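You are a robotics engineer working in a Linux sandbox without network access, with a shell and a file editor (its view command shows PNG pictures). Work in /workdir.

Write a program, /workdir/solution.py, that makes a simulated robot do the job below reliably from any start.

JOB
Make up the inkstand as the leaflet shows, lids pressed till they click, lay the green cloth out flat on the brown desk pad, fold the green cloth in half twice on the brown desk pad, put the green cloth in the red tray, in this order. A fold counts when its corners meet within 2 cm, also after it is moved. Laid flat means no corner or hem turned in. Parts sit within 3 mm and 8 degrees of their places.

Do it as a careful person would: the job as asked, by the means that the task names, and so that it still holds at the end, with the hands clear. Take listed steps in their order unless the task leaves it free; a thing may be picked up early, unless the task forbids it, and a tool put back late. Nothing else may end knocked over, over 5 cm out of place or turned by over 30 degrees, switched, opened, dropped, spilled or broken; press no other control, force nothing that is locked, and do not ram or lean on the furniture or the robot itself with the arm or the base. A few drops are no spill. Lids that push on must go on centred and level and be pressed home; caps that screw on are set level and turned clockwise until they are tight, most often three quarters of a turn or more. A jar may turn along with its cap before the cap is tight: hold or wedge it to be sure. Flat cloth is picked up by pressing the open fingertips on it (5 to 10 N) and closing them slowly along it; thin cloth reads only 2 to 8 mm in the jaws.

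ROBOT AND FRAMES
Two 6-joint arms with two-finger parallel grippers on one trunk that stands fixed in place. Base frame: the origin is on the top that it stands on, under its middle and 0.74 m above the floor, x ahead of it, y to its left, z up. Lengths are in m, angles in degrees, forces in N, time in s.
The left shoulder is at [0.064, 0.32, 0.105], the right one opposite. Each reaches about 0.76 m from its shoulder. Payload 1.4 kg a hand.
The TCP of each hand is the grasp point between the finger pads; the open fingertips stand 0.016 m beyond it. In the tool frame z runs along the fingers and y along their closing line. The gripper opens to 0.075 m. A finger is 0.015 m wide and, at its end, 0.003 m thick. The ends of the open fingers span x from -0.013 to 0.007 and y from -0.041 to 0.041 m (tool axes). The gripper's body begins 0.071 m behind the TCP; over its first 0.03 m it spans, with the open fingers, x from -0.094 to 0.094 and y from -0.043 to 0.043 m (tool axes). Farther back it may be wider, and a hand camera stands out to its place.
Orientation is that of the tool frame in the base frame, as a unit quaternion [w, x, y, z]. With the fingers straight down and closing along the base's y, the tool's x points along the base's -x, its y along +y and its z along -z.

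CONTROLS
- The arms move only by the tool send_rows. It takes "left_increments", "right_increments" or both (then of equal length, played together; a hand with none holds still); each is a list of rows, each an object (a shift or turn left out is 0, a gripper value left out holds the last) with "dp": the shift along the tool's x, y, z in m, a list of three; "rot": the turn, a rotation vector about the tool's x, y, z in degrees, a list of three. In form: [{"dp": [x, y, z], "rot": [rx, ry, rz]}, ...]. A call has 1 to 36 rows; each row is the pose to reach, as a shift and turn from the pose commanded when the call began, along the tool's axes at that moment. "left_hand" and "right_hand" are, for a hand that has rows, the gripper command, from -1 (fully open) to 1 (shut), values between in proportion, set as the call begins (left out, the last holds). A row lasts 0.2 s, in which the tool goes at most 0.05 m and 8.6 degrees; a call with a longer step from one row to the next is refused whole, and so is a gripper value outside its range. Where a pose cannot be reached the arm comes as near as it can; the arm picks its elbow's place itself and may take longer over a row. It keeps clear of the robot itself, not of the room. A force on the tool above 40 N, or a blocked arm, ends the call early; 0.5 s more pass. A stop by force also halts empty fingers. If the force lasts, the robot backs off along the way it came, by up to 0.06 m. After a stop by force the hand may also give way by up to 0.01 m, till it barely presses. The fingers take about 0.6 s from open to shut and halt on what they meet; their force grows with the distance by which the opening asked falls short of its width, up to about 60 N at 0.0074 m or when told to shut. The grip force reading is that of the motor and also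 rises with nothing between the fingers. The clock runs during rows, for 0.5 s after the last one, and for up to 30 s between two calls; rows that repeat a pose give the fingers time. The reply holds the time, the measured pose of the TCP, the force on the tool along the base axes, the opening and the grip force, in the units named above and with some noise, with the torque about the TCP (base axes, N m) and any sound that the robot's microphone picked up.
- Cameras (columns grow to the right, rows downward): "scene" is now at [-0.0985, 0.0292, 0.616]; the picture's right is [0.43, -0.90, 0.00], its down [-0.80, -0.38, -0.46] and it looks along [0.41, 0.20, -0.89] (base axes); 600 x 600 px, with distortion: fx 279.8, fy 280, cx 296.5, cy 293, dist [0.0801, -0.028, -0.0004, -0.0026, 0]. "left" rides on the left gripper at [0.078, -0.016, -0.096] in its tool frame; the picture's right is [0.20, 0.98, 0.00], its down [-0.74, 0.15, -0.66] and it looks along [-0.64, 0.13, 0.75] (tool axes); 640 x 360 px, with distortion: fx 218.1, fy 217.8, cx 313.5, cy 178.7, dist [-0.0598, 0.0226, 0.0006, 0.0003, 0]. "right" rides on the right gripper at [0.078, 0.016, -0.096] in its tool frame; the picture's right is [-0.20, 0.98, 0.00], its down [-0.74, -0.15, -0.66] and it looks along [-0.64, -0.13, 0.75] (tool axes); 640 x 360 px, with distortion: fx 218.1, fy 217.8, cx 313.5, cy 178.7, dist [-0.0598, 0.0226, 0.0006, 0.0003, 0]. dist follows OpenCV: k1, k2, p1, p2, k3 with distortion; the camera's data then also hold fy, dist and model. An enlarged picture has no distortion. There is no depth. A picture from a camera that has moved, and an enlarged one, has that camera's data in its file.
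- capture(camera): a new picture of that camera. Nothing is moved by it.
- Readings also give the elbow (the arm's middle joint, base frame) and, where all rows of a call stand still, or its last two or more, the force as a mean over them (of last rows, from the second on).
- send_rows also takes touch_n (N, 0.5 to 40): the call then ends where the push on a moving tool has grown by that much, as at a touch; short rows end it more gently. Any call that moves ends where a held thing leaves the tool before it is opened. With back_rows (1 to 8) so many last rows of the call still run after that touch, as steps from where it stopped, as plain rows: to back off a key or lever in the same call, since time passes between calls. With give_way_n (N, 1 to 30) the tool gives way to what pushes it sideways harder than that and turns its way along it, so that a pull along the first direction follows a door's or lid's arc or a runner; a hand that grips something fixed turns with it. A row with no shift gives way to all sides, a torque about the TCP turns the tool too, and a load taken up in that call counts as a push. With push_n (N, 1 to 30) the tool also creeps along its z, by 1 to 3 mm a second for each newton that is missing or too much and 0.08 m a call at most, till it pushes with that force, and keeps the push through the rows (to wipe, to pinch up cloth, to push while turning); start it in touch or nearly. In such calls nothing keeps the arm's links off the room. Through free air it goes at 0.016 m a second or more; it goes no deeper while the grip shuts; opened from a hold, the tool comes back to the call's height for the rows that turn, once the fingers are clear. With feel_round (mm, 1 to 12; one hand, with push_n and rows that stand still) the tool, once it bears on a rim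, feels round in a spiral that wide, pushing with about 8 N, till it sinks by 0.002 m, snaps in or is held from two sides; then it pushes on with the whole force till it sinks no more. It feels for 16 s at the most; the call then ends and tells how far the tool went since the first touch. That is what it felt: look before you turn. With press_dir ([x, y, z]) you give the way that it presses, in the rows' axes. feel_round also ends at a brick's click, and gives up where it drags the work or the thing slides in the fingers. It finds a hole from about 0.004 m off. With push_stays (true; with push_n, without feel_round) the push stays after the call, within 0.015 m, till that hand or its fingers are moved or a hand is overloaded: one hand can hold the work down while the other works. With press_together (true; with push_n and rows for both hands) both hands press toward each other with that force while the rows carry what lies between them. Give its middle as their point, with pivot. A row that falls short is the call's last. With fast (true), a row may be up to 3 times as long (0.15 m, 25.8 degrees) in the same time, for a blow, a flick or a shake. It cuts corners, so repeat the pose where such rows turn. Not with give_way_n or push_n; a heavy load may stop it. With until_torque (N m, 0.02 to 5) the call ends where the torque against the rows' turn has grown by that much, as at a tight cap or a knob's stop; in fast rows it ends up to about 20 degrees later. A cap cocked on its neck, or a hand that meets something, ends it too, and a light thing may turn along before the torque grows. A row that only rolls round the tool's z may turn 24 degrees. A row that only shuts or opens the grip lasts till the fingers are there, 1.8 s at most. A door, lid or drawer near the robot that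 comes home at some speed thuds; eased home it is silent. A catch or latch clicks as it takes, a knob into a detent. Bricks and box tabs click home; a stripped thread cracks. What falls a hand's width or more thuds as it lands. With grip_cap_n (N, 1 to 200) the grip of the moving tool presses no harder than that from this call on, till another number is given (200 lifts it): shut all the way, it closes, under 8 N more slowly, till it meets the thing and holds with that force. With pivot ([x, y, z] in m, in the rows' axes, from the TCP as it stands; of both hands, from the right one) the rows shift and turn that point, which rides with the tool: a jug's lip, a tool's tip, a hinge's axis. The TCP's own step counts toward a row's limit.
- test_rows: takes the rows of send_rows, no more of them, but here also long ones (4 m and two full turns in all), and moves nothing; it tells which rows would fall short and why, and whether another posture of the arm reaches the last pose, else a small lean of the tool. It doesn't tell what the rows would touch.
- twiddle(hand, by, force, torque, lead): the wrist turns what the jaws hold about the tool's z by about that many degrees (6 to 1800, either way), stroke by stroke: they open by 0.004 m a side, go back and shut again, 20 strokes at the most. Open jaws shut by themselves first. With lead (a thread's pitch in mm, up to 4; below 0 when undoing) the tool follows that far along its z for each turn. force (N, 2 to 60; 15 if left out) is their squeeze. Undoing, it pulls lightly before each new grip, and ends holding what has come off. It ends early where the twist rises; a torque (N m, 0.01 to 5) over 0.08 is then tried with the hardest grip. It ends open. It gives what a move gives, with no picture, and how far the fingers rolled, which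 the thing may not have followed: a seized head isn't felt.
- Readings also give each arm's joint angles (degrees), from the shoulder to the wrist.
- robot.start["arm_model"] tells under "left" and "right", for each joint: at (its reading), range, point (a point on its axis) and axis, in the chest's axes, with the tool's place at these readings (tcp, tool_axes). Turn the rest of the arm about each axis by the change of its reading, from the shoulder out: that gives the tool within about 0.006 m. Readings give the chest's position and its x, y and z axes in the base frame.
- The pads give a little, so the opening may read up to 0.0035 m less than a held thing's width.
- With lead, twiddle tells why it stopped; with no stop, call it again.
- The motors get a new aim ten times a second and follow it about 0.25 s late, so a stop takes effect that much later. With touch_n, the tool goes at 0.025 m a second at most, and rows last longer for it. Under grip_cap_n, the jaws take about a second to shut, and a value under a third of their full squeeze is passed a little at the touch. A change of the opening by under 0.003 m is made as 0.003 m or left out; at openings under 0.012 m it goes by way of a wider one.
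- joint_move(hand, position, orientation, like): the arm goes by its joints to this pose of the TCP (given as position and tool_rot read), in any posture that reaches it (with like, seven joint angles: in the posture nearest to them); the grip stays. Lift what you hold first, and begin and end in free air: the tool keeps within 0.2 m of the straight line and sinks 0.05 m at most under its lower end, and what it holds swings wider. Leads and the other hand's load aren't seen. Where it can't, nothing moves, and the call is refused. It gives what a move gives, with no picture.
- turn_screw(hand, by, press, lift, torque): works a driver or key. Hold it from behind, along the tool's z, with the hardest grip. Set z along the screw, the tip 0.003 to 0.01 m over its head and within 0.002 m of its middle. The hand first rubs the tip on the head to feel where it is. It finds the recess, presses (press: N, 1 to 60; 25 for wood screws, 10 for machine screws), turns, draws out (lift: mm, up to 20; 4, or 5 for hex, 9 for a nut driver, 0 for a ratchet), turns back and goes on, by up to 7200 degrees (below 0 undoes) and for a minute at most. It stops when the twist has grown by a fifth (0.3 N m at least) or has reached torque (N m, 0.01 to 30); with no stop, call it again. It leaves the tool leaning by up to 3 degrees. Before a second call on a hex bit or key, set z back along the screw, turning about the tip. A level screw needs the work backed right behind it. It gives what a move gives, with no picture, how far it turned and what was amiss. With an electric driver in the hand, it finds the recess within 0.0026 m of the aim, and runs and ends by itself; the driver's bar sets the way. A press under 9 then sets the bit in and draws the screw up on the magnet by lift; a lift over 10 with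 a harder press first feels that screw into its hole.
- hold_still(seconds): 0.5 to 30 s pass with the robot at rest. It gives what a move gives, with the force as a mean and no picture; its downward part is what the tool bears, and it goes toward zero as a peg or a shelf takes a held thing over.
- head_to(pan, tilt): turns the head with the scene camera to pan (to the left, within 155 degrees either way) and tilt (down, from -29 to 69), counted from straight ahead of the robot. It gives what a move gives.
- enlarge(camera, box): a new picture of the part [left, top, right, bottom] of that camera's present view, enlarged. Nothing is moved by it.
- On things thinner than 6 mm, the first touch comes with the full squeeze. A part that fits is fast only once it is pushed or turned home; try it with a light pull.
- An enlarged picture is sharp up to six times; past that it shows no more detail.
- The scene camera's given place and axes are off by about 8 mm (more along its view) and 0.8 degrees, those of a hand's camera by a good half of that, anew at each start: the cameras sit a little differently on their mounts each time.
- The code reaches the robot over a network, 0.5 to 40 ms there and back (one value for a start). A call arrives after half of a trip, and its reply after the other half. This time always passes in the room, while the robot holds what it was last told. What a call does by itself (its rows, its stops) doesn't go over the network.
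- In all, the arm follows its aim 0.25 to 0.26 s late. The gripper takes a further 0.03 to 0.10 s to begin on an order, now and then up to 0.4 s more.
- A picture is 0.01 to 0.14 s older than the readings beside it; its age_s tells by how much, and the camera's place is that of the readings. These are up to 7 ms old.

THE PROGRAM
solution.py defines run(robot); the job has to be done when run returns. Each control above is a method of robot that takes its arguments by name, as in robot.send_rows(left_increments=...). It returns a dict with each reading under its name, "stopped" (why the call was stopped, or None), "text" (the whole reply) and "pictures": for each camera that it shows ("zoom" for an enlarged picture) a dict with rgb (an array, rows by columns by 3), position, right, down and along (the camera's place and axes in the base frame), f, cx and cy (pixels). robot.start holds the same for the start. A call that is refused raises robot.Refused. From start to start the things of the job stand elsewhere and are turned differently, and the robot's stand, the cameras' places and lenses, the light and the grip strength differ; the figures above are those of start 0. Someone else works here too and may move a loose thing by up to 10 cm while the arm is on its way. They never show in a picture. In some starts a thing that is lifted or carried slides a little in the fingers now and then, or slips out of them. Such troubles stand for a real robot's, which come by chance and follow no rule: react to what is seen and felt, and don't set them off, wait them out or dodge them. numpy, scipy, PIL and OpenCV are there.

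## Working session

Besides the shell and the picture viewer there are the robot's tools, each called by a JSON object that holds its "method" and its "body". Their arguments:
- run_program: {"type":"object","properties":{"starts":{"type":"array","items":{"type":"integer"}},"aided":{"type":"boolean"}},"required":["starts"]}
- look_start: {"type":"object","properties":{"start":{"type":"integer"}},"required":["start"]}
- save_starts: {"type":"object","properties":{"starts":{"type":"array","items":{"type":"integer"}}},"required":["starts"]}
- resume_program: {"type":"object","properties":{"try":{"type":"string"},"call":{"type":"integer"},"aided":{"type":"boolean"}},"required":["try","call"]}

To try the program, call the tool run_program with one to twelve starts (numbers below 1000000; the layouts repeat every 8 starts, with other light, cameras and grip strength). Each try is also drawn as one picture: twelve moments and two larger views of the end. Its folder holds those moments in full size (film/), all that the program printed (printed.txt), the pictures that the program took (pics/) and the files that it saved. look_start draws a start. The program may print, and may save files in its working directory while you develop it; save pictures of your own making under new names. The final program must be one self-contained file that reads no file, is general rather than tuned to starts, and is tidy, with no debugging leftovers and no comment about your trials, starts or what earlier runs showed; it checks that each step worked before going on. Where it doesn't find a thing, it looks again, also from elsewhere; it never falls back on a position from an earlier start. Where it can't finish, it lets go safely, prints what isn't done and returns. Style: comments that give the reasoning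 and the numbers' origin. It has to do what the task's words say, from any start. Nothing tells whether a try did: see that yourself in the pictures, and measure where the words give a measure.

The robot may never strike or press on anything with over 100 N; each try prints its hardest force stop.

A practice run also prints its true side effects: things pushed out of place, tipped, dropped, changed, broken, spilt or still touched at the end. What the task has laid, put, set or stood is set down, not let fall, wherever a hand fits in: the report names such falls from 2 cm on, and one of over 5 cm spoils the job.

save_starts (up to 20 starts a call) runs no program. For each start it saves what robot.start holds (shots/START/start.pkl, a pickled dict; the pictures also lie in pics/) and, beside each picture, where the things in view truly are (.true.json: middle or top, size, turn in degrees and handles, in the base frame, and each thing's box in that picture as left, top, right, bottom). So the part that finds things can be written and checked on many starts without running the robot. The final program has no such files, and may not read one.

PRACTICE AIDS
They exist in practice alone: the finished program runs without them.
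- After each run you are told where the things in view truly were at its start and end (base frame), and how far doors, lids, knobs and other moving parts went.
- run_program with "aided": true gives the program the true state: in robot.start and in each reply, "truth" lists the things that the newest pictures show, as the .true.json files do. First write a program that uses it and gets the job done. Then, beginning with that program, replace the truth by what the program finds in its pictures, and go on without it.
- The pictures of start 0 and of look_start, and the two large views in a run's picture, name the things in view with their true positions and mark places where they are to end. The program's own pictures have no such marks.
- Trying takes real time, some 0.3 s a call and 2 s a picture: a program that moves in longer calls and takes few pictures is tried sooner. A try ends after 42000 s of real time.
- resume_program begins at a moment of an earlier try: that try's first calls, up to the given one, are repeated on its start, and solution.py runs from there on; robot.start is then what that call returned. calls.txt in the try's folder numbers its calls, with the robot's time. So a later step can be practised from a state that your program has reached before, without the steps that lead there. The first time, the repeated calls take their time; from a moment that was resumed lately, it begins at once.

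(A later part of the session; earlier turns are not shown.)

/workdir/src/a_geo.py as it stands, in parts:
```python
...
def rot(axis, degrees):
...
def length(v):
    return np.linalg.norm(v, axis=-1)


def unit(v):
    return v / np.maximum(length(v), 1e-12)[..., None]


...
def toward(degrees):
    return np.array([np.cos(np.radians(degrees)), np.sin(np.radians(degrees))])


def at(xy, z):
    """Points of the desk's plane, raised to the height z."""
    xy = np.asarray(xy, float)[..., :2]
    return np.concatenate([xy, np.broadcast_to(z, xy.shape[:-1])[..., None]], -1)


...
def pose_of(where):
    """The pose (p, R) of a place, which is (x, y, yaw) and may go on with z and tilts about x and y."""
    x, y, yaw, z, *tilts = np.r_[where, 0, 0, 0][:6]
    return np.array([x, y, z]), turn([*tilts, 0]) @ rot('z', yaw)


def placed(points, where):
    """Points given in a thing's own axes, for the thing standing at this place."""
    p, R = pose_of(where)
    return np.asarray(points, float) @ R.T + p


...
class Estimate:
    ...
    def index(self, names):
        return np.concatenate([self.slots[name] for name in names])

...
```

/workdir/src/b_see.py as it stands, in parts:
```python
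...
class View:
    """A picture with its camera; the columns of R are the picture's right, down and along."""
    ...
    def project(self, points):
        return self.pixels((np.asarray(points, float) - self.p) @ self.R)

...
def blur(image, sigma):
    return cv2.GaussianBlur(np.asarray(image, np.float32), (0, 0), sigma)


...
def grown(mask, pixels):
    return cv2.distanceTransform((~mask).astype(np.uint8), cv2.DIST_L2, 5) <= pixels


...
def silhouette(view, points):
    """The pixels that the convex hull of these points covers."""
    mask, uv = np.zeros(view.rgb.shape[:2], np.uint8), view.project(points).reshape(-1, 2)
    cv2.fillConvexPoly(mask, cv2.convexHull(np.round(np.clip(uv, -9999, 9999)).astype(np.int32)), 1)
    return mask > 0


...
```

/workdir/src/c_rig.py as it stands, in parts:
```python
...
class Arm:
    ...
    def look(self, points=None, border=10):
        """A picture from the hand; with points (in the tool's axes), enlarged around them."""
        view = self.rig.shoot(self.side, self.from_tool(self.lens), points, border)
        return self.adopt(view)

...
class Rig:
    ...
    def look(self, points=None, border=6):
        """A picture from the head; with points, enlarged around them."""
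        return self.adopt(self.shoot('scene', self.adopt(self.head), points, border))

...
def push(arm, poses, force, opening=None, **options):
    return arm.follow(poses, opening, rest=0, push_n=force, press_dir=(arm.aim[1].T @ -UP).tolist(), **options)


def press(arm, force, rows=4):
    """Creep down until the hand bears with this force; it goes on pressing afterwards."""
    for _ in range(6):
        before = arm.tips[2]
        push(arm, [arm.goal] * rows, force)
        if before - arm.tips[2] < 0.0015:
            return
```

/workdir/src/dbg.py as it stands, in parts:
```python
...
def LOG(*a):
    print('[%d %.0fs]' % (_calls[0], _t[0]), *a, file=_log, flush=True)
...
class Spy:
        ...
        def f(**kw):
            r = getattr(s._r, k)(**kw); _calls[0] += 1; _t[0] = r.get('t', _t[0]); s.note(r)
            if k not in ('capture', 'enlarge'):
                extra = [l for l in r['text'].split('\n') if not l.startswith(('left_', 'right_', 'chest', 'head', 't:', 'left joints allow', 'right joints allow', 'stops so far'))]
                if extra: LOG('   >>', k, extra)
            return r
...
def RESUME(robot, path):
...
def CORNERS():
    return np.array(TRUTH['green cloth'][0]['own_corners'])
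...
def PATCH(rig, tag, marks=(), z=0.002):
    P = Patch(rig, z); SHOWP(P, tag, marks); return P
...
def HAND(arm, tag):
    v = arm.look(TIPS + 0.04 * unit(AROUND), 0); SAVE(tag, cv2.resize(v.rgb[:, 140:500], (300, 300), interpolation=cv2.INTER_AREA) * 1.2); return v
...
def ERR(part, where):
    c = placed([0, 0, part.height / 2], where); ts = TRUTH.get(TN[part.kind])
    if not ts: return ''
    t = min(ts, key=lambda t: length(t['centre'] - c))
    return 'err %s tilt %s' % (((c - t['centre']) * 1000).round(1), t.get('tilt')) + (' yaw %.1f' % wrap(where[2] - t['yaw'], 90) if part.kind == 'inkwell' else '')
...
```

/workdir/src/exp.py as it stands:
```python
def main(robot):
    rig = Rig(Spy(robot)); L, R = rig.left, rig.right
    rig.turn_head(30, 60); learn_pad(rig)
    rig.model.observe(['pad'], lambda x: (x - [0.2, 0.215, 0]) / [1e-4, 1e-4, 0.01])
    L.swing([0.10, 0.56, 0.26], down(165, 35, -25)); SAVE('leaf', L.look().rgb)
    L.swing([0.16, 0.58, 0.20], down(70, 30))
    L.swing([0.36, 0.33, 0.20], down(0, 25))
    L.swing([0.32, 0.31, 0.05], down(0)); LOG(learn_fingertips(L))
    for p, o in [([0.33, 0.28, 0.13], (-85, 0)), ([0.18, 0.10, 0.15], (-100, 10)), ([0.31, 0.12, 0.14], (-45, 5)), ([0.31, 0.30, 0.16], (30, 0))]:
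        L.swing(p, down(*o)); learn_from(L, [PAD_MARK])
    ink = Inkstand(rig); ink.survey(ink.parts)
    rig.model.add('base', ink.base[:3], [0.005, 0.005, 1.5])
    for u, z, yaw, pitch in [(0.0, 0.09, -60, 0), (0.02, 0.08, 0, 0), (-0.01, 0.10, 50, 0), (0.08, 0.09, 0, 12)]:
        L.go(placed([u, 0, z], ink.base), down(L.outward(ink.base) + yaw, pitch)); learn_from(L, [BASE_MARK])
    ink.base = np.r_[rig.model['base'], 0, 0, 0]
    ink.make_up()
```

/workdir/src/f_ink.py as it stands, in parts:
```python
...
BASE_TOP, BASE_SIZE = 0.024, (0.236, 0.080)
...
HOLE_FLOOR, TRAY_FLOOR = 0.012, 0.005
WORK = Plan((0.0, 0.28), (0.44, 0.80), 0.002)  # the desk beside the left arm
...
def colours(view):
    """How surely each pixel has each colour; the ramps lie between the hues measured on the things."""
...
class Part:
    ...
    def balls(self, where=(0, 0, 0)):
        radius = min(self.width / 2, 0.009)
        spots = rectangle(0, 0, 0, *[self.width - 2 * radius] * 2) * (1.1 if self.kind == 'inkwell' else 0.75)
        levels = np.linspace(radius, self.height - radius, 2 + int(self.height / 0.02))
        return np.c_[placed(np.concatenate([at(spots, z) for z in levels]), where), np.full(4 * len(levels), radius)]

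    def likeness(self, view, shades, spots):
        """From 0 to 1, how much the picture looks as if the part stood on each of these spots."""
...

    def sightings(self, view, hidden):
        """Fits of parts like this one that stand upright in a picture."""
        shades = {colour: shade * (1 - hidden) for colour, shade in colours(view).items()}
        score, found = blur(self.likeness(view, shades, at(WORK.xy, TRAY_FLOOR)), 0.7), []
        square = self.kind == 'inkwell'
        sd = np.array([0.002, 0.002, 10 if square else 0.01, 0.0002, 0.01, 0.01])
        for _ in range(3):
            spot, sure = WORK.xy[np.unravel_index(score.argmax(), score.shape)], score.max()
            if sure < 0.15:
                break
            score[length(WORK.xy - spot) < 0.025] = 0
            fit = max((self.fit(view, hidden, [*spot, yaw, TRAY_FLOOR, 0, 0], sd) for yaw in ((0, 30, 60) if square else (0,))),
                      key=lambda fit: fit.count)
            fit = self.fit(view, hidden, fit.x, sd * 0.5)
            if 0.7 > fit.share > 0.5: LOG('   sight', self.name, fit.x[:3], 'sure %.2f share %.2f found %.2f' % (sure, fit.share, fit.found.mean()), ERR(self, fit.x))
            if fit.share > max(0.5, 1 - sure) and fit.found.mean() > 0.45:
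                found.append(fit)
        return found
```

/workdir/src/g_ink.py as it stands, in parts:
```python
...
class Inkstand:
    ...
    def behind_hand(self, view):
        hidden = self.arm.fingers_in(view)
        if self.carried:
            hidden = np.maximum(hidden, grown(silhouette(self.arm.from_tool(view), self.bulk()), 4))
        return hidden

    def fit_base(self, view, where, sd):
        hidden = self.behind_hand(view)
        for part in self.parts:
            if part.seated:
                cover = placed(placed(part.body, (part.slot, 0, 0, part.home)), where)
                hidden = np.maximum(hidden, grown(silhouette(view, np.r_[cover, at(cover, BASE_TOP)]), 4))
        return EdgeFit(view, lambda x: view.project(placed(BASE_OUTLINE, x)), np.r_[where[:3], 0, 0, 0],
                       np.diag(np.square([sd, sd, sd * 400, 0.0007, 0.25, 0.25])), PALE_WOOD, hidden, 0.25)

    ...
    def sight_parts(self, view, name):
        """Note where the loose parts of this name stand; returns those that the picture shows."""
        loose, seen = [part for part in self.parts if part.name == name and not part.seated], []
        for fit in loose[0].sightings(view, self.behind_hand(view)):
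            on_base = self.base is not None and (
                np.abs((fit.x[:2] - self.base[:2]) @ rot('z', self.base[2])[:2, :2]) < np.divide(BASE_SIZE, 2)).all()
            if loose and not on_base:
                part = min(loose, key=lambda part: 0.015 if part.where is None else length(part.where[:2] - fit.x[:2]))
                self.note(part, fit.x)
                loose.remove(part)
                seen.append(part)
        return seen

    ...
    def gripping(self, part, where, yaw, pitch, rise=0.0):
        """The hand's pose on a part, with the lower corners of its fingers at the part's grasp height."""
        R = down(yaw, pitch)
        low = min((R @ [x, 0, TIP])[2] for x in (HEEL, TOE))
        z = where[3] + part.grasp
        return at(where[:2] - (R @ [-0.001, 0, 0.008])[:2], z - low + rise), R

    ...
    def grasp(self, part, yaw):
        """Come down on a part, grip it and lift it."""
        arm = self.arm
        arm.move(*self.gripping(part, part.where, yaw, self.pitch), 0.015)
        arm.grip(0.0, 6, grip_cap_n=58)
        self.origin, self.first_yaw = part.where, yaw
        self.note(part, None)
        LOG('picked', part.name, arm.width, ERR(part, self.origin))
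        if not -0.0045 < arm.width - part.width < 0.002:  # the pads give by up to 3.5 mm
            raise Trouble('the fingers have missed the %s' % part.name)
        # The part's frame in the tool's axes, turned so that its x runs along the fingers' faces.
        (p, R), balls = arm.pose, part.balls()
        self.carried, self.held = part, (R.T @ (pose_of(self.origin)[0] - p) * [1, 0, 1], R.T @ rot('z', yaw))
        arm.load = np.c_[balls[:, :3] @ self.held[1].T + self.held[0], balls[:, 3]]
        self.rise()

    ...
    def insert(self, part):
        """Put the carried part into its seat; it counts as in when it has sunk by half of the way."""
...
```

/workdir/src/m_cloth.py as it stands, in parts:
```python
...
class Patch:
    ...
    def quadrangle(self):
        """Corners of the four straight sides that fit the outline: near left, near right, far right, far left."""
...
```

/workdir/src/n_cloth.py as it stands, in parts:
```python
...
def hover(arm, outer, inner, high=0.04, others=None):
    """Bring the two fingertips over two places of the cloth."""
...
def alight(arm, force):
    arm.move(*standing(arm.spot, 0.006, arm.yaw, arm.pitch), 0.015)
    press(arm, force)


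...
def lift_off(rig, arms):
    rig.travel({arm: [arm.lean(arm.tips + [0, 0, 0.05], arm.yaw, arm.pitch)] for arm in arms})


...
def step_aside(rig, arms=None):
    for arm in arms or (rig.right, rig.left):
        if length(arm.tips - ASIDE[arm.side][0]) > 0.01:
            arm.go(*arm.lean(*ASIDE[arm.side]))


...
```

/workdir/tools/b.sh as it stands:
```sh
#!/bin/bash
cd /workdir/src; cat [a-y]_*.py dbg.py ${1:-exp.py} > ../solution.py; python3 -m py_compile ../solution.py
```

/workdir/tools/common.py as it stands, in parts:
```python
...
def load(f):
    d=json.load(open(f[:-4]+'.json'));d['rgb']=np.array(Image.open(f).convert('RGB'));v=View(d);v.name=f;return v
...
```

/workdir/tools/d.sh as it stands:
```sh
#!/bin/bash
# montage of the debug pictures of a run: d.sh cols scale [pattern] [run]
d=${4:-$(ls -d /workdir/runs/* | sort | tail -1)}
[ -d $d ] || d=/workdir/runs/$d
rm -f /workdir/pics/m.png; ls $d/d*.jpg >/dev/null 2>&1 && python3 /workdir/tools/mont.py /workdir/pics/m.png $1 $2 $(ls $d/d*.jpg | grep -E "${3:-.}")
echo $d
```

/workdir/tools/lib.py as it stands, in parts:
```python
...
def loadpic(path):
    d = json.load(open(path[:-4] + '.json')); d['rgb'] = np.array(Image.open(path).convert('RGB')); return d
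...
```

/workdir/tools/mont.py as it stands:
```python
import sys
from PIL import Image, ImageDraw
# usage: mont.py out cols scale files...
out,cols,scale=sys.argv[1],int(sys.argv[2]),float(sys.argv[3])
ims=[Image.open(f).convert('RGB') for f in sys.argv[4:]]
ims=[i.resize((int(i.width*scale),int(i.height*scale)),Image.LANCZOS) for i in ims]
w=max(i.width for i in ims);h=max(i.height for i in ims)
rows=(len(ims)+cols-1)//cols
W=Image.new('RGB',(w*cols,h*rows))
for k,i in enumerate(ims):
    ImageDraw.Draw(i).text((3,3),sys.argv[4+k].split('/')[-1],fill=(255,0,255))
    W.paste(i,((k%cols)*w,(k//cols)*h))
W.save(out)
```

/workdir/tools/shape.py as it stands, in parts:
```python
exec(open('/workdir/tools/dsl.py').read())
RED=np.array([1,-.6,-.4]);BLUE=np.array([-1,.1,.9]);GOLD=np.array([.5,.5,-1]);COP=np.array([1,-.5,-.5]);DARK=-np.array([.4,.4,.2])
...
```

```bash
cd /workdir; for s in 0 1 2 3 4 5 6 7; do echo "== $s"; grep -E "TROUBLE|RIM|feel|top|FAILED|SLID|bad|nobase|unseen|after|sight|lid False" runs/049_start$s/log.txt | sed 's/^\[\([0-9]*\) [0-9]*s\] */\1 /; s/  */ /g; s/ surprise.*//' | cut -c1-170 | head -22 | tr '\n' '|'; echo; done; python3 tools/mont.py pics/m.png 4 0.6 runs/049_start?/d002_leaf.jpg
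```

```text
== 0
38 unseen [([0.278, 0.631, 0.027], 0), ([0.35, 0.634, 0.027], 0)]|116 >> send_rows ['stopped in row 4 (left hand): the held thing left the tool; the commanded pose is now the measured one']|117 TROUBLE stopped in row 4 (left hand): the held thing left the tool; the commanded pose is now the measured one 0.0 [0.3724 0.5221 0.0714] [([0.375, 0.526, 0.022], 0),|160 >> send_rows ['stopped in row 6 (left hand): the held thing left the tool; the commanded pose is now the measured one']|161 TROUBLE stopped in row 6 (left hand): the held thing left the tool; the commanded pose is now the measured one 0.0 [0.316 0.5197 0.0905] [([0.285, 0.535, 0.017], 90)]|173 sight copper shaker [0.2722 0.5381 0. ] sure 0.16 share 0.54 found 0.54 err [-12.8 3.1 10.5] tilt 90|180 TROUBLE the copper shaker is not to be found 0.0745 [0.2468 0.6468 0.1541] [([0.285, 0.535, 0.017], 90)]|
== 1
24 sight blue pen [0.3479 0.4641 0. ] sure 0.73 share 0.62 found 0.62 err [ 1.9 -0.9 0.1] tilt 0|24 sight red inkwell [ 0.3681 0.6228 -11.189 ] sure 0.33 share 0.67 found 0.67 err [ 2.1 -1.2 -0.6] tilt 0 yaw -0.2|28 sight red inkwell [ 0.3671 0.6234 80.9292] sure 0.65 share 0.68 found 0.68 err [ 1.1 -0.6 -0.5] tilt 0 yaw 1.9|28 sight red inkwell [ 0.3984 0.6345 -2.1668] sure 0.16 share 0.55 found 0.55 err [32.4 10.5 -0.4] tilt 0 yaw 8.8|32 sight red pen [0.2723 0.4847 0. ] sure 0.35 share 0.69 found 0.69 err [-0.7 7.7 -0.1] tilt 5|129 sight steel socket [0.2587 0.5261 0. ] sure 0.54 share 0.59 found 0.59 err [-0.3 -0.9 -0.1] tilt 0|129 sight steel socket [ 0.1141 0.666 -0. ] sure 0.49 share 0.63 found 0.63 err [-5.9 8. -7. ] tilt 0|163 unseen [([0.346, 0.465, 0.066], 0), ([0.273, 0.477, 0.066], 5)]|175 unseen [([0.346, 0.465, 0.066], 0), ([0.273, 0.477, 0.066], 5)]|185 sight red pen [ 0.2713 0.4833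 -0. ] sure 0.37 share 0.69 found 0.69 err [-1.7 6.3 -0.1] tilt 5|187 unseen [([0.346, 0.465, 0.066], 0), ([0.273, 0.477, 0.066], 5)]|197 sight red pen [ 0.271 0.4853 -0. ] sure 0.36 share 0.62 found 0.62 err [-2. 8.3 -0.1] tilt 5|199 unseen [([0.346, 0.465, 0.066], 0), ([0.273, 0.477, 0.066], 5)]|200 TROUBLE the red pen is not where it was seen 0.027 [0.2707 0.4721 0.1388] [([0.346, 0.465, 0.066], 0), ([0.273, 0.477, 0.066], 5)]|210 sight red pen [ 0.2714 0.4853 -0. ] sure 0.33 share 0.56 found 0.56 err [-1.6 8.3 -0.1] tilt 5|212 unseen [([0.346, 0.465, 0.066], 0), ([0.273, 0.477, 0.066], 5)]|222 sight red pen [ 0.2704 0.4884 -0. ] sure 0.31 share 0.54 found 0.54 err [-2.6 11.4 -0.1] tilt 5|224 unseen [([0.346, 0.465, 0.066], 0), ([0.273, 0.477, 0.066], 5)]|236 unseen [([0.346, 0.465, 0.066], 0), ([0.273, 0.477, 0.066], 5)]|248 unseen [([0.346, 0.465, 0.066], 0), ([0.273, 0.477, 0.066], 5)]|249 TROUBLE the red pen is not where it was seen 0.0276 [0.27 0.4724 0.14 ] [([0.346, 0.465, 0.066], 0), ([0.273, 0.477, 0.066], 5)]|261 unseen [([0.346, 0.465, 0.066], 0), ([0.273, 0.477, 0.066], 5)]|
== 2
24 sight blue pen [0.3453 0.4656 0. ] sure 0.68 share 0.67 found 0.67 err [ 1.3 0.6 -0. ] tilt 0|38 sight red inkwell [ 0.3372 0.6285 -4.565 ] sure 0.64 share 0.62 found 0.62 err [-1.8 3.5 -0.5] tilt 0 yaw -2.6|43 fit 14 nobase n 11 share 0.12|58 RIM off [-2. 2. 12.] tilt 1 yaw 91|60 feel [-2.8 -0.3 3.4]|101 RIM off [-1. 2. 8.] tilt 3 yaw 92|102 >> send_rows ['the left tool went since the first touch: [0.0026, -0.0024, -0.0071]', 'stopped in row 7 (left hand): it sank and bears again, or is held from two side|103 feel [ 2.1 -1.3 -5.4]|197 sight blue pen [ 0.343 0.466 -0. ] sure 0.67 share 0.52 found 0.52 err [-1. 1. 0.1] tilt 0|
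== 3
38 unseen [([0.281, 0.644, 0.027], 0), ([0.353, 0.64, 0.027], 0)]|47 fit 16 nobase n 39 share 0.17|97 RIM off [ 0. 4. 10.] tilt 1 yaw 81|99 feel [0.7 0.5 1.4]|130 sight steel socket [0.1737 0.5131 0. ] sure 0.17 share 0.57 found 0.57 err [-79.3 -23.9 -0.1] tilt 0|147 sight steel socket [0.0983 0.7214 0. ] sure 0.48 share 0.64 found 0.64 err [-6.7 14.4 -7. ] tilt 0|
== 4
24 sight red inkwell [ 0.3386 0.6135 -4.0687] sure 0.53 share 0.63 found 0.63 err [ 2.6 3.5 -0.6] tilt 0 yaw -0.1|26 sight red pen [0.2713 0.4452 0. ] sure 0.41 share 0.65 found 0.65 err [ 7.3 -4.8 -0.1] tilt 0|38 sight red inkwell [ 0.3382 0.611 87.4562] sure 0.76 share 0.55 found 0.55 err [ 2.2 0.9 -0.8] tilt 0 yaw 1.5|45 SLID [ 4.1 -0. -0.3 -11.8 -0. -0.2]|72 sight gold lid [ 0.3362 0.5515 -0. ] sure 0.70 share 0.58 found 0.58 err [ 0.2 1.5 -0.7] tilt 0|79 fit 15 badseat n 34 share 0.52|124 sight steel socket [ 0.1137 0.6761 -0. ] sure 0.29 share 0.68 found 0.68 err [-1.3 15.1 -7. ] tilt 0|141 sight copper shaker [0.303 0.503 0. ] sure 0.59 share 0.69 found 0.69 err [ 3. 2. -0.7] tilt 0|158 sight red pen [0.2722 0.4579 0. ] sure 0.31 share 0.69 found 0.69 err [ 8.2 7.9 -0.1] tilt 0|183 SLID [-0.2 0.2 0. -7.8 0. 0.6]|
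== 5
24 sight blue pen [0.3412 0.4472 0. ] sure 0.30 share 0.54 found 0.54 err [ 5.2 -2.8 -0.1] tilt 0|
== 6
24 sight red inkwell [ 0.3524 0.6233 -5.4849] sure 0.59 share 0.64 found 0.64 err [-0.6 2.3 -0.6] tilt 0 yaw 0.5|97 SLID [ 0.3 -0.1 0.1 -2.2 -0. 4.7]|125 sight steel socket [ 0.1166 0.6757 -0. ] sure 0.39 share 0.65 found 0.65 err [-6.4 10.7 -7. ] tilt 0|177 sight blue pen [0.3511 0.4657 0. ] sure 0.32 share 0.60 found 0.60 err [ 3.1 4.7 -0.1] tilt 0|184 fit 15 badheld n 6 share 0.43|
== 7
24 sight blue pen [ 0.3374 0.4502 -0. ] sure 0.71 share 0.62 found 0.62 err [1.4 0.2 0.1] tilt 0|178 sight blue pen [ 0.3381 0.4528 -0. ] sure 0.75 share 0.62 found 0.62 err [ 2.1 2.8 -0. ] tilt 0|
```

View /workdir/pics/m.png

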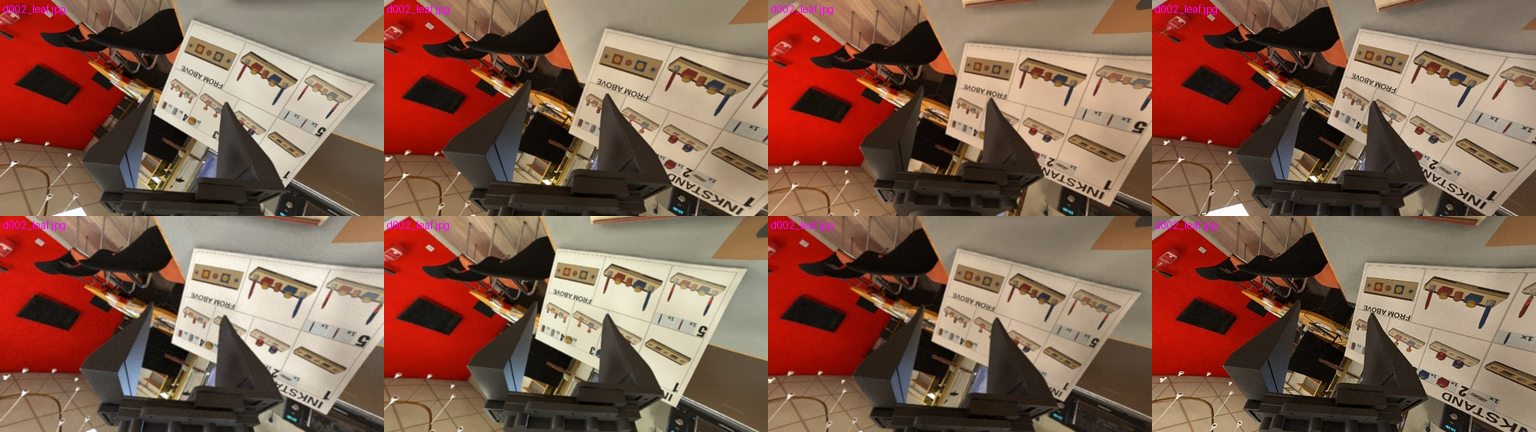

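```bash
cd /workdir && python3 tools/mont.py pics/m.png 3 0.8 $(ls runs/049_start1/d*unseen.jpg | head -1) $(ls runs/049_start1/d*survey.jpg | head -1) $(ls runs/049_start0/d*unseen.jpg | head -1) $(ls runs/049_start0/d*trouble.jpg | tail -1) $(ls runs/049_start0/d*survey.jpg | tail -9 | head -2) $(ls runs/049_start4/d*slid.jpg) $(ls runs/049_start6/d*slid.jpg); grep -E "held|push|placed" runs/049_start4/log.txt | sed 's/^\[\([0-9]*\) [0-9]*s\] *//; s/  */ /g' | head -4;  grep -E "held|push|placed|feel|picked" runs/049_start3/log.txt | sed 's/^\[\([0-9]*\) [0-9]*s\] *//; s/  */ /g' | sed -n 9,20p; python3 -c "
import json; print([(t['name'], t.get('tilt')) for t in (lambda T: T['things'] if isinstance(T, dict) else T)(json.load(open('shots/1/pics/000_scene.true.json'))) if 'pen' in t['name']])"
```

```text
held [ 1.9 -0.3 -1.4 -8.1 0.2 -1.6] 0.53 0.78 69 101 err [ 0.1 1.5 13.1] tilt 1 yaw 11.0
push [ 0.7 -0.2 -10.1]
placed red inkwell share 0.67 z 0.0078 [ 2. -1.] off [-1. -0. 1.] tilt 0
held [ 2.6 -0.2 -0.7 -3.8 0.3 -0.4] 0.74 0.76 94 97 err [1.8 2.1 5.9] tilt 0 yaw 11.0
picked gold lid 0.0268 err [ 1.1 1.5 -0.4] tilt 0
held [-2.7 -0.1 0. 1.1 0. -0.2] 0.96 0.93 26 26 err [-0.5 1.3 2.8] tilt 1
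push [0.1 0.6 1.5]
feel [0.7 0.5 1.4]
held [ 0.9 0.2 0. -0.7 0. 0.1] 0.82 0.93 23 25 err [-1.8 -1. 4.5] tilt 2
push [-0.7 0.2 -9. ]
placed gold lid share 0.92 z 0.0504 [1. 1.] off [-1. 1. 1.] tilt 0
picked gold lid 0.0264 err [-1.3 2. -0.4] tilt 1
held [-1.2 -0. -0. 1.4 -0. -0.1] 0.96 0.96 25 25 err [0.7 0.2 0.2] tilt 2
push [-0. -0.6 -7.8]
placed gold lid share 0.92 z 0.0467 [0. 0.] off [-0. 1. 1.] tilt 0
picked steel socket 0.0184 err [-4. 2.7 -0.2] tilt 1
[('pen socket', 0), ('desk pen', 0), ('pen socket', 0), ('desk pen', 5)]
```

View /workdir/pics/m.png

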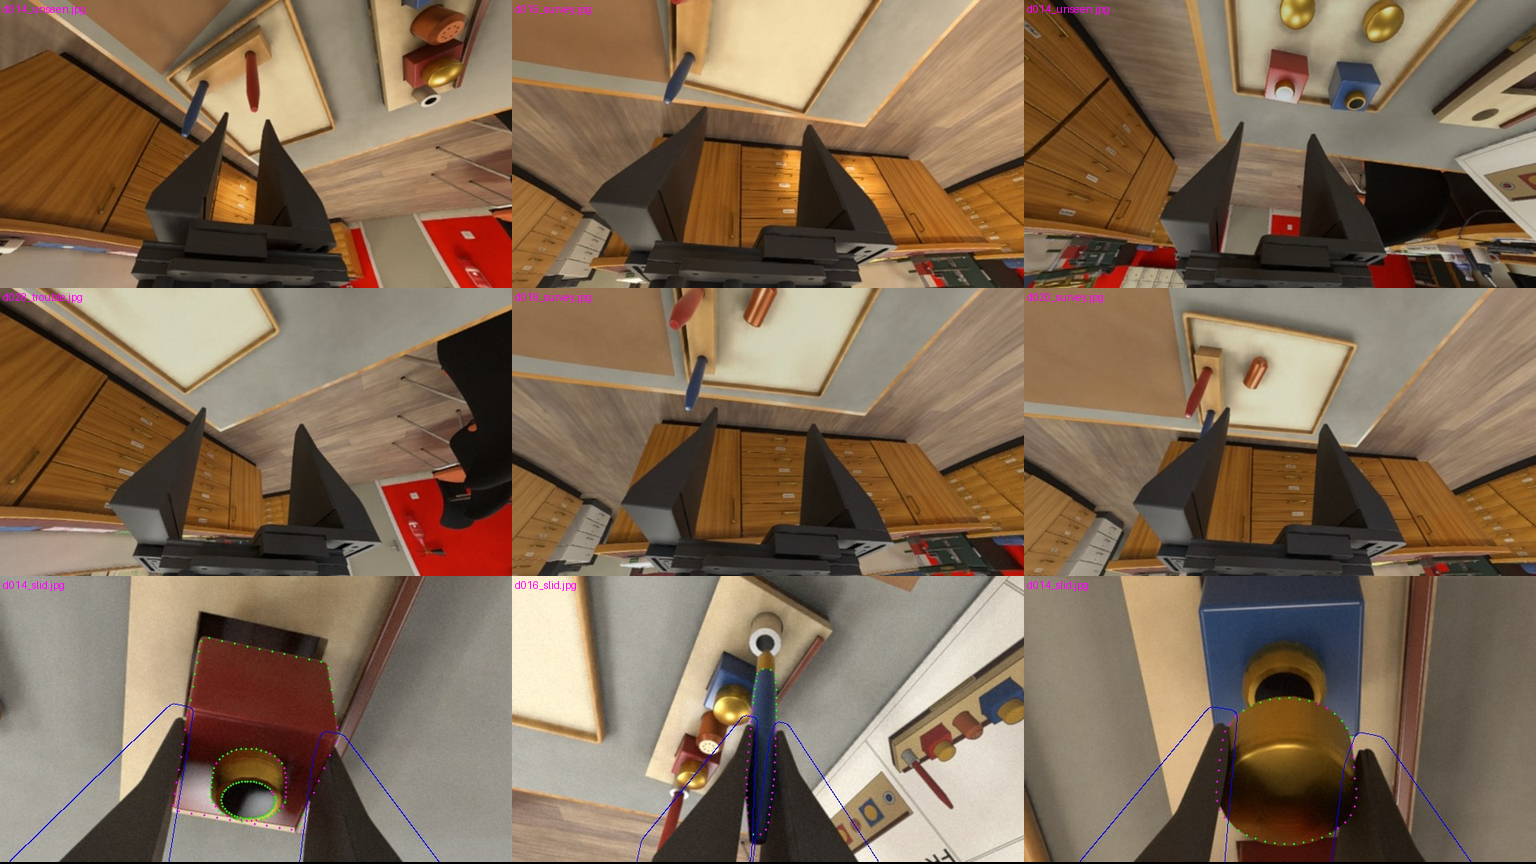

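```bash
cd /workdir && python3 - <<'EOF'
s = open('src/f_ink.py').read()
old = s[s.index('    def sightings(self'):]
new = '''    def sightings(self, view, hidden):
        """Fits of parts like this one that stand in a picture; where it is expected, less proof will do."""
        shades = {colour: shade * (1 - hidden) for colour, shade in colours(view).items()}
        score, found = blur(self.likeness(view, shades, at(WORK.xy, TRAY_FLOOR)), 0.7), []
        square, lean = self.kind == 'inkwell', 2.5 if self.kind == 'pen' else 0.01  # pens have play in their holes
        sd = np.array([0.002, 0.002, 10 if square else 0.01, 0.0002, lean, lean])
        for _ in range(3):
            spot, sure = WORK.xy[np.unravel_index(score.argmax(), score.shape)], score.max()
            if sure < 0.08:
                break
            score[length(WORK.xy - spot) < 0.025] = 0
            fit = max((self.fit(view, hidden, [*spot, yaw, TRAY_FLOOR, 0, 0], sd)
                       for yaw in ((0, 30, 60) if square else (0,))), key=lambda fit: fit.count)
            fit = self.fit(view, hidden, fit.x, sd * 0.5)
            expected = self.where is not None and length(self.where[:2] - fit.x[:2]) < 0.01
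            if fit.share + sure < 1.0: LOG('   sight', self.name, fit.x[:3], 'sure %.2f share %.2f' % (sure, fit.share), expected, ERR(self, fit.x))
            if fit.share + sure > (0.6 if expected else 0.9) and fit.found.mean() > (0.35 if expected else 0.5):
                found.append(fit)
        return found
'''
s = s.replace(old, new)
open('src/f_ink.py', 'w').write(s)
s = open('src/g_ink.py').read()
s = s.replace("< np.divide(BASE_SIZE, 2)).all()", "< np.divide(BASE_SIZE, 2) + 0.008).all()")
s = s.replace("""        z = where[3] + part.grasp
        return at(where[:2] - (R @ [-0.001, 0, 0.008])[:2], z - low + rise), R""", """        spot = placed([0, 0, part.grasp], where)
        return at(spot - R @ [-0.001, 0, 0.008], spot[2] - low + rise), R""")
s = s.replace("""        (p, R), balls = arm.pose, part.balls()
        self.carried, self.held = part, (R.T @ (pose_of(self.origin)[0] - p) * [1, 0, 1], R.T @ rot('z', yaw))""", """        (p, R), (foot, axes), balls = arm.pose, pose_of(self.origin), part.balls()
        lean = np.degrees(axes[:2, 2] @ toward(yaw))  # across the fingers they have set it upright
        self.carried, self.held = part, (R.T @ (foot - p) * [1, 0, 1], R.T @ rot('z', yaw) @ rot('y', lean))""")
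s = s.replace("""        for fit in loose[0].sightings(view, self.behind_hand(view)):
""", """        for fit in loose[0].sightings(view, self.behind_seated(view, self.base)):
""")
s = s.replace("""    def fit_base(self, view, where, sd):
        hidden = self.behind_hand(view)
        for part in self.parts:
            if part.seated:
                cover = placed(placed(part.body, (part.slot, 0, 0, part.home)), where)
                hidden = np.maximum(hidden, grown(silhouette(view, np.r_[cover, at(cover, BASE_TOP)]), 4))
        return""", """    def behind_seated(self, view, base):
        hidden = self.behind_hand(view)
        for part in self.parts:
            if part.seated and base is not None:
                cover = placed(placed(part.body, (part.slot, 0, 0, part.home)), base)
                hidden = np.maximum(hidden, grown(silhouette(view, np.r_[cover, at(cover, BASE_TOP)]), 4))
        return hidden

    def fit_base(self, view, where, sd):
        hidden = self.behind_seated(view, where)
        return""")
open('src/g_ink.py', 'w').write(s)
EOF
cp src/exp.py src/exp_ink.txt
python3 - <<'EOF'
import glob
print(sorted(glob.glob('/workdir/runs/042_start0/d*.jpg'))[:40:3])
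EOF
ls runs/042_start0/*.pkl; grep -n "MARK" runs/042_start0/log.txt | head -2
```

```text
['/workdir/runs/042_start0/d001_pad.jpg', '/workdir/runs/042_start0/d004_learn.jpg', '/workdir/runs/042_start0/d007_learn.jpg', '/workdir/runs/042_start0/d010_learn.jpg', '/workdir/runs/042_start0/d013_learn.jpg', '/workdir/runs/042_start0/d016_free.jpg', '/workdir/runs/042_start0/d019_free.jpg', '/workdir/runs/042_start0/d022_kite.jpg', '/workdir/runs/042_start0/d025_free.jpg']
runs/042_start0/mark_cal.pkl
runs/042_start0/mark_free109.pkl
runs/042_start0/mark_free125.pkl
runs/042_start0/mark_free140.pkl
runs/042_start0/mark_free156.pkl
runs/042_start0/mark_free175.pkl
runs/042_start0/mark_free49.pkl
runs/042_start0/mark_free82.pkl
14:[45 66s] MARK cal
18:[49 69s] MARK free49
```

```bash
cd /workdir && which gcc cc g++ clang; nproc; python3 -c "import mujoco" 2>&1 | tail -1; ls runs/042_start0/pics | head -30 | tr '\n' ' '; python3 - <<'EOF'
from PIL import Image
import glob
fs = sorted(glob.glob('/workdir/runs/042_start0/pics/*.png') + glob.glob('/workdir/runs/042_start0/pics/*.jpg'))
print([(f.split('/')[-1], Image.open(f).size) for f in fs[18:24]])
EOF
```

```text
2
000_left.json 000_left.png 000_right.json 000_right.png 000_scene.json 000_scene.png 002_scene.json 002_scene.png 003_scene.json 003_scene.png 004_zoom.json 004_zoom.png 009_zoom.json 009_zoom.png 011_zoom.json 011_zoom.png 015_right.json 015_right.png 017_right.json 017_right.png 019_right.json 019_right.png 022_right.json 022_right.png 024_right.json 024_right.png 026_right.json 026_right.png 029_right.json 029_right.png [('045_left.png', (640, 360)), ('048_left.png', (640, 360)), ('050_left.png', (640, 360)), ('053_left.png', (640, 360)), ('058_scene.png', (600, 600)), ('059_zoom.png', (600, 600))]which: no gcc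 in (/usr/local/sbin:/usr/local/bin:/usr/sbin:/usr/bin:/sbin:/bin)
which: no cc in (/usr/local/sbin:/usr/local/bin:/usr/sbin:/usr/bin:/sbin:/bin)
which: no g++ in (/usr/local/sbin:/usr/local/bin:/usr/sbin:/usr/bin:/sbin:/bin)
which: no clang in (/usr/local/sbin:/usr/local/bin:/usr/sbin:/usr/bin:/sbin:/bin)
```

```bash
cd /workdir && cat tools/lib.py && cat > /tmp/heap.py <<'EOF'
import sys; sys.path.insert(0, '/workdir/tools')
from lib import *
import glob
C = np.array([[0.276, 0.157, 0.006], [0.256, 0.236, 0.001], [0.128, 0.3, 0.001], [0.152, 0.144, 0.001]])
ims = []
for n in ['059_zoom', '017_right', '019_right', '024_right', '026_right', '029_right']:
    v = View(loadpic('/workdir/runs/042_start0/pics/%s.png' % n)) if not isinstance(loadpic('/workdir/runs/042_start0/pics/%s.png' % n), View) else loadpic('/workdir/runs/042_start0/pics/%s.png' % n)
    c = v.project([0.2, 0.21, 0.02]); r = v.f[0] * 0.13 / length(v.p - [0.2, 0.21, 0.02])
    M = np.array([[250 / r, 0, 250 - c[0] * 250 / r], [0, 250 / r, 220 - c[1] * 250 / r]])
    im = cv2.warpAffine(np.clip((v.rgb / 255) ** 0.7 * 255, 0, 255).astype(np.uint8), M, (500, 440), flags=cv2.INTER_CUBIC)
    if 'zoom' in n:
        for k, q in enumerate(v.project(C)):
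            q = M @ np.r_[q, 1]; cv2.circle(im, tuple(int(t) for t in q), 4, (255, 0, 255), 1); cv2.putText(im, str(k), tuple(int(t) + 5 for t in q), 0, 0.6, (255, 0, 255), 2)
    else: im = im[::-1, ::-1]
    ims.append(im)
from PIL import Image
Image.fromarray(np.vstack([np.hstack(ims[:3]), np.hstack(ims[3:])])).save('/workdir/pics/m.png')
EOF
python3 /tmp/heap.py
```

```text
import glob, os, pickle, json, sys
os.makedirs('/tmp/w', exist_ok=True); os.chdir('/tmp/w')
for f in sorted(glob.glob('/workdir/src/[a-y]_*.py')) + ['/workdir/src/dbg.py']:
    exec(compile(open(f).read(), f, 'exec'))
def loadpic(path):
    d = json.load(open(path[:-4] + '.json')); d['rgb'] = np.array(Image.open(path).convert('RGB')); return d
class Fake:
    Refused = Exception
    def __init__(s, start): s.start = start
def offline(mark):
    d = pickle.load(open('/workdir/runs/' + mark, 'rb')); rig = Rig(Fake(d['start'])); m = rig.model
    m.slots, m.x, m.prior, m.sd, m.cov = d['model']; rig.head.__dict__ = d['head']
    for a, s in zip((rig.left, rig.right), d['arms']):
        a.aim, a.opening, a.mount, a.lens.__dict__ = s; a.read = a.aim
    return rig, d['extra']
def show(ims, cols, name='m'):
    h = max(i.shape[0] for i in ims); w = max(i.shape[1] for i in ims); rows = -(-len(ims) // cols)
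    W = np.zeros((h * rows, w * cols, 3), np.uint8)
    for k, i in enumerate(ims):
        i = np.clip(i, 0, 255); i = np.dstack([i] * 3) if i.ndim == 2 else i
        W[k // cols * h:k // cols * h + i.shape[0], k % cols * w:k % cols * w + i.shape[1]] = i
    Image.fromarray(W).save('/workdir/pics/%s.png' % name)
```

View /workdir/pics/m.png

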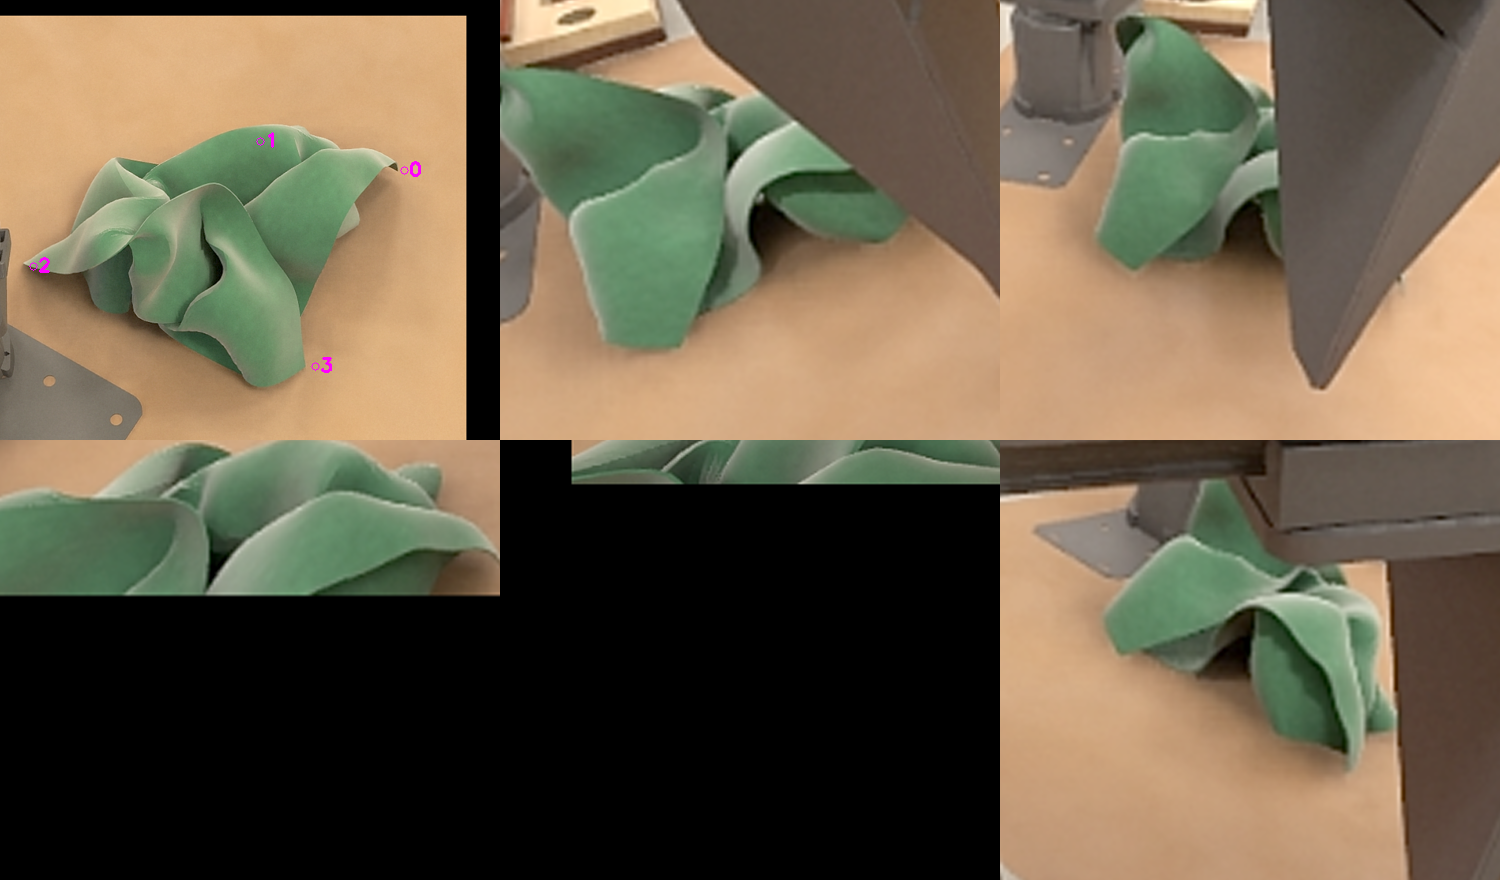

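```bash
cd /workdir && cat > src/exp.py <<'EOF'
def main(robot):
    rig, _ = RESUME(robot, '/workdir/runs/041_start0/mark_strip.pkl'); L, R = rig.left, rig.right
    P = PATCH(rig, 'strip'); q = P.quadrangle(); LOG(q)
    along = unit(q[3] - q[2]); inward = np.array([-along[1], along[0]])
    for arm, spot, way, forces in ((R, q[2] + 0.015 * along + 0.02 * inward, along, (2, 7, 14, 25)), (L, q[3] - 0.015 * along + 0.02 * inward, -along, (25, 14, 7, 2))):
        hover(arm, spot - 0.002 * way, spot + 0.002 * way)
        alight(arm, 2)
        for force in forces:
            press(arm, force); rig.look(); c0, t0, f0 = CORNERS(), arm.tips, arm.force
            p, Q = arm.goal
            push(arm, [(p + at(way, 0) * 0.002 * min(k, 5), Q) for k in range(1, 8)], force)
            rig.look(); LOG(arm.side, force, 'tips', ((arm.tips - t0)[:2] @ way * 1000).round(1), 'corners', ((CORNERS() - c0)[:, :2] @ way * 1000).round(), f0, arm.force)
        HAND(arm, 'h'); lift_off(rig, [arm]); step_aside(rig, [arm])
    PATCH(rig, 'end')
EOF
tools/b.sh; grep -n "" runs/041_start0/calls.txt | sed -n 220,225p | cut -c1-100
```

```text
220:220 342.3 s send_rows
221:221 342.4 s capture
222:222 342.5 s enlarge
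223:223 347.2 s send_rows
224:224 348.7 s send_rows
225:225 352.4 s send_rows
```

{"method": "resume_program", "body": {"try": "041_start0", "call": 222, "aided": true}}

```text
start 0: the program ran to its end; ended at 397 s after 54 calls; force stops 0; side effects: none; picture: runs/050_start0/film.png
truly, at the start (base frame, m): inkstand base middle [0.11, 0.538, 0.015], turned 94.0 degrees; inkwell middle [0.278, 0.631, 0.027], turned 97.0 degrees; pen socket middle [0.375, 0.525, 0.022], turned 92.0 degrees; desk pen middle [0.355, 0.474, 0.066], turned 92.0 degrees; inkwell middle [0.35, 0.634, 0.027], turned 88.0 degrees; pen socket middle [0.259, 0.522, 0.022], turned 92.0 degrees; desk pen middle [0.283, 0.471, 0.066], turned 92.0 degrees; sand shaker middle [0.317, 0.524, 0.028], turned 92.0 degrees; inkwell lid middle [0.351, 0.574, 0.015], turned 92.0 degrees; inkwell lid middle [0.279, 0.571, 0.015], turned 92.0 degrees; green cloth middle [0.185, 0.217, 0.025], its own corners [[0.276, 0.157, 0.006], [0.256, 0.236, 0.001], [0.128, 0.3, 0.001], [0.152, 0.144, 0.001]], 18% lying open; brown desk pad top [0.2, 0.215, 0.0], turned 90.0 degrees; red tray inside top [0.235, -0.137, 0.005], turned 90.0 degrees; inkstand leaflet middle [-0.139, 0.569, 0.133], turned 78.0 degrees; red tray middle [0.235, -0.137, 0.011], turned 90.0 degrees; inkstand parts tray middle [0.316, 0.558, 0.019], turned 92.0 degrees
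truly, at the end (base frame, m): inkstand base middle [0.11, 0.538, 0.015], turned 94.0 degrees; pen socket middle [0.375, 0.525, 0.022], turned 92.0 degrees; desk pen middle [0.355, 0.474, 0.066], turned 92.0 degrees; pen socket middle [0.259, 0.522, 0.022], turned 92.0 degrees; desk pen middle [0.283, 0.471, 0.066], turned 92.0 degrees; sand shaker middle [0.317, 0.524, 0.028], turned 92.0 degrees; inkwell lid middle [0.351, 0.574, 0.015], turned 92.0 degrees; green cloth middle [0.303, 0.182, 0.002], its own corners [[0.415, 0.051, 0.001], [0.333, 0.341, 0.006], [0.332, 0.348, 0.001], [0.413, 0.057, 0.001]], 51% lying open; brown desk pad top [0.2, 0.215, 0.0], turned 90.0 degrees; red tray inside top [0.235, -0.137, 0.005], turned 90.0 degrees; inkstand parts tray middle [0.316, 0.558, 0.019], turned 92.0 degrees; red tray middle [0.235, -0.137, 0.011], turned 90.0 degrees
```

```bash
cd /workdir; d=$(tools/d.sh 4 0.8); cut -c1-220 $d/log.txt
```

```text
[226 344s] CLOTH 1 strip area 0.53 [[0.416, 0.045, 0.001], [0.333, 0.344, 0.008], [0.332, 0.354, 0.001], [0.415, 0.051, 0.001]] 0.51 0.01 {}
[226 344s] [[0.185  0.3155]
 [0.264  0.009 ]
 [0.4178 0.0446]
 [0.3389 0.3523]]
[234 354s] right 2 tips 6.1 corners [5. 0. 0. 5.] [2.3 3.7 5.2] [-1.  -2.1  4.7]
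[238 358s] right 7 tips 5.5 corners [5. 0. 0. 5.] [ 3.5  2.8 10.6] [-3.2 -7.5  9.9]
[242 361s] right 14 tips 4.0 corners [4. 0. 0. 3.] [-1.8 -4.2 12.1] [-3.  -8.7 15.1]
[247 366s] right 25 tips 1.5 corners [0. 0. 0. 0.] [-0.8 -7.1 23.5] [-1.3 -8.1 24.8]
[260 383s] left 25 tips 2.0 corners [0. 1. 0. 0.] [ 1.6  0.5 26.1] [ 1.7  4.  25.6]
[264 386s] left 14 tips 6.0 corners [0. 6. 6. 0.] [ 0.8  2.9 14.8] [-0.4  4.7 16.3]
[268 389s] left 7 tips 10.8 corners [ 0. 11. 11.  0.] [-3.4  2.7  9.2] [-0.7  2.1  7.6]
[272 393s] left 2 tips 9.8 corners [ 0.  9. 10.  0.] [-2.4  1.8  3.2] [-3.5  2.   4.1]
[277 396s] CLOTH 4 end area 0.52 [[0.415, 0.051, 0.001], [0.333, 0.341, 0.006], [0.332, 0.348, 0.001], [0.413, 0.057, 0.001]] 0.51 0.013 {}
```

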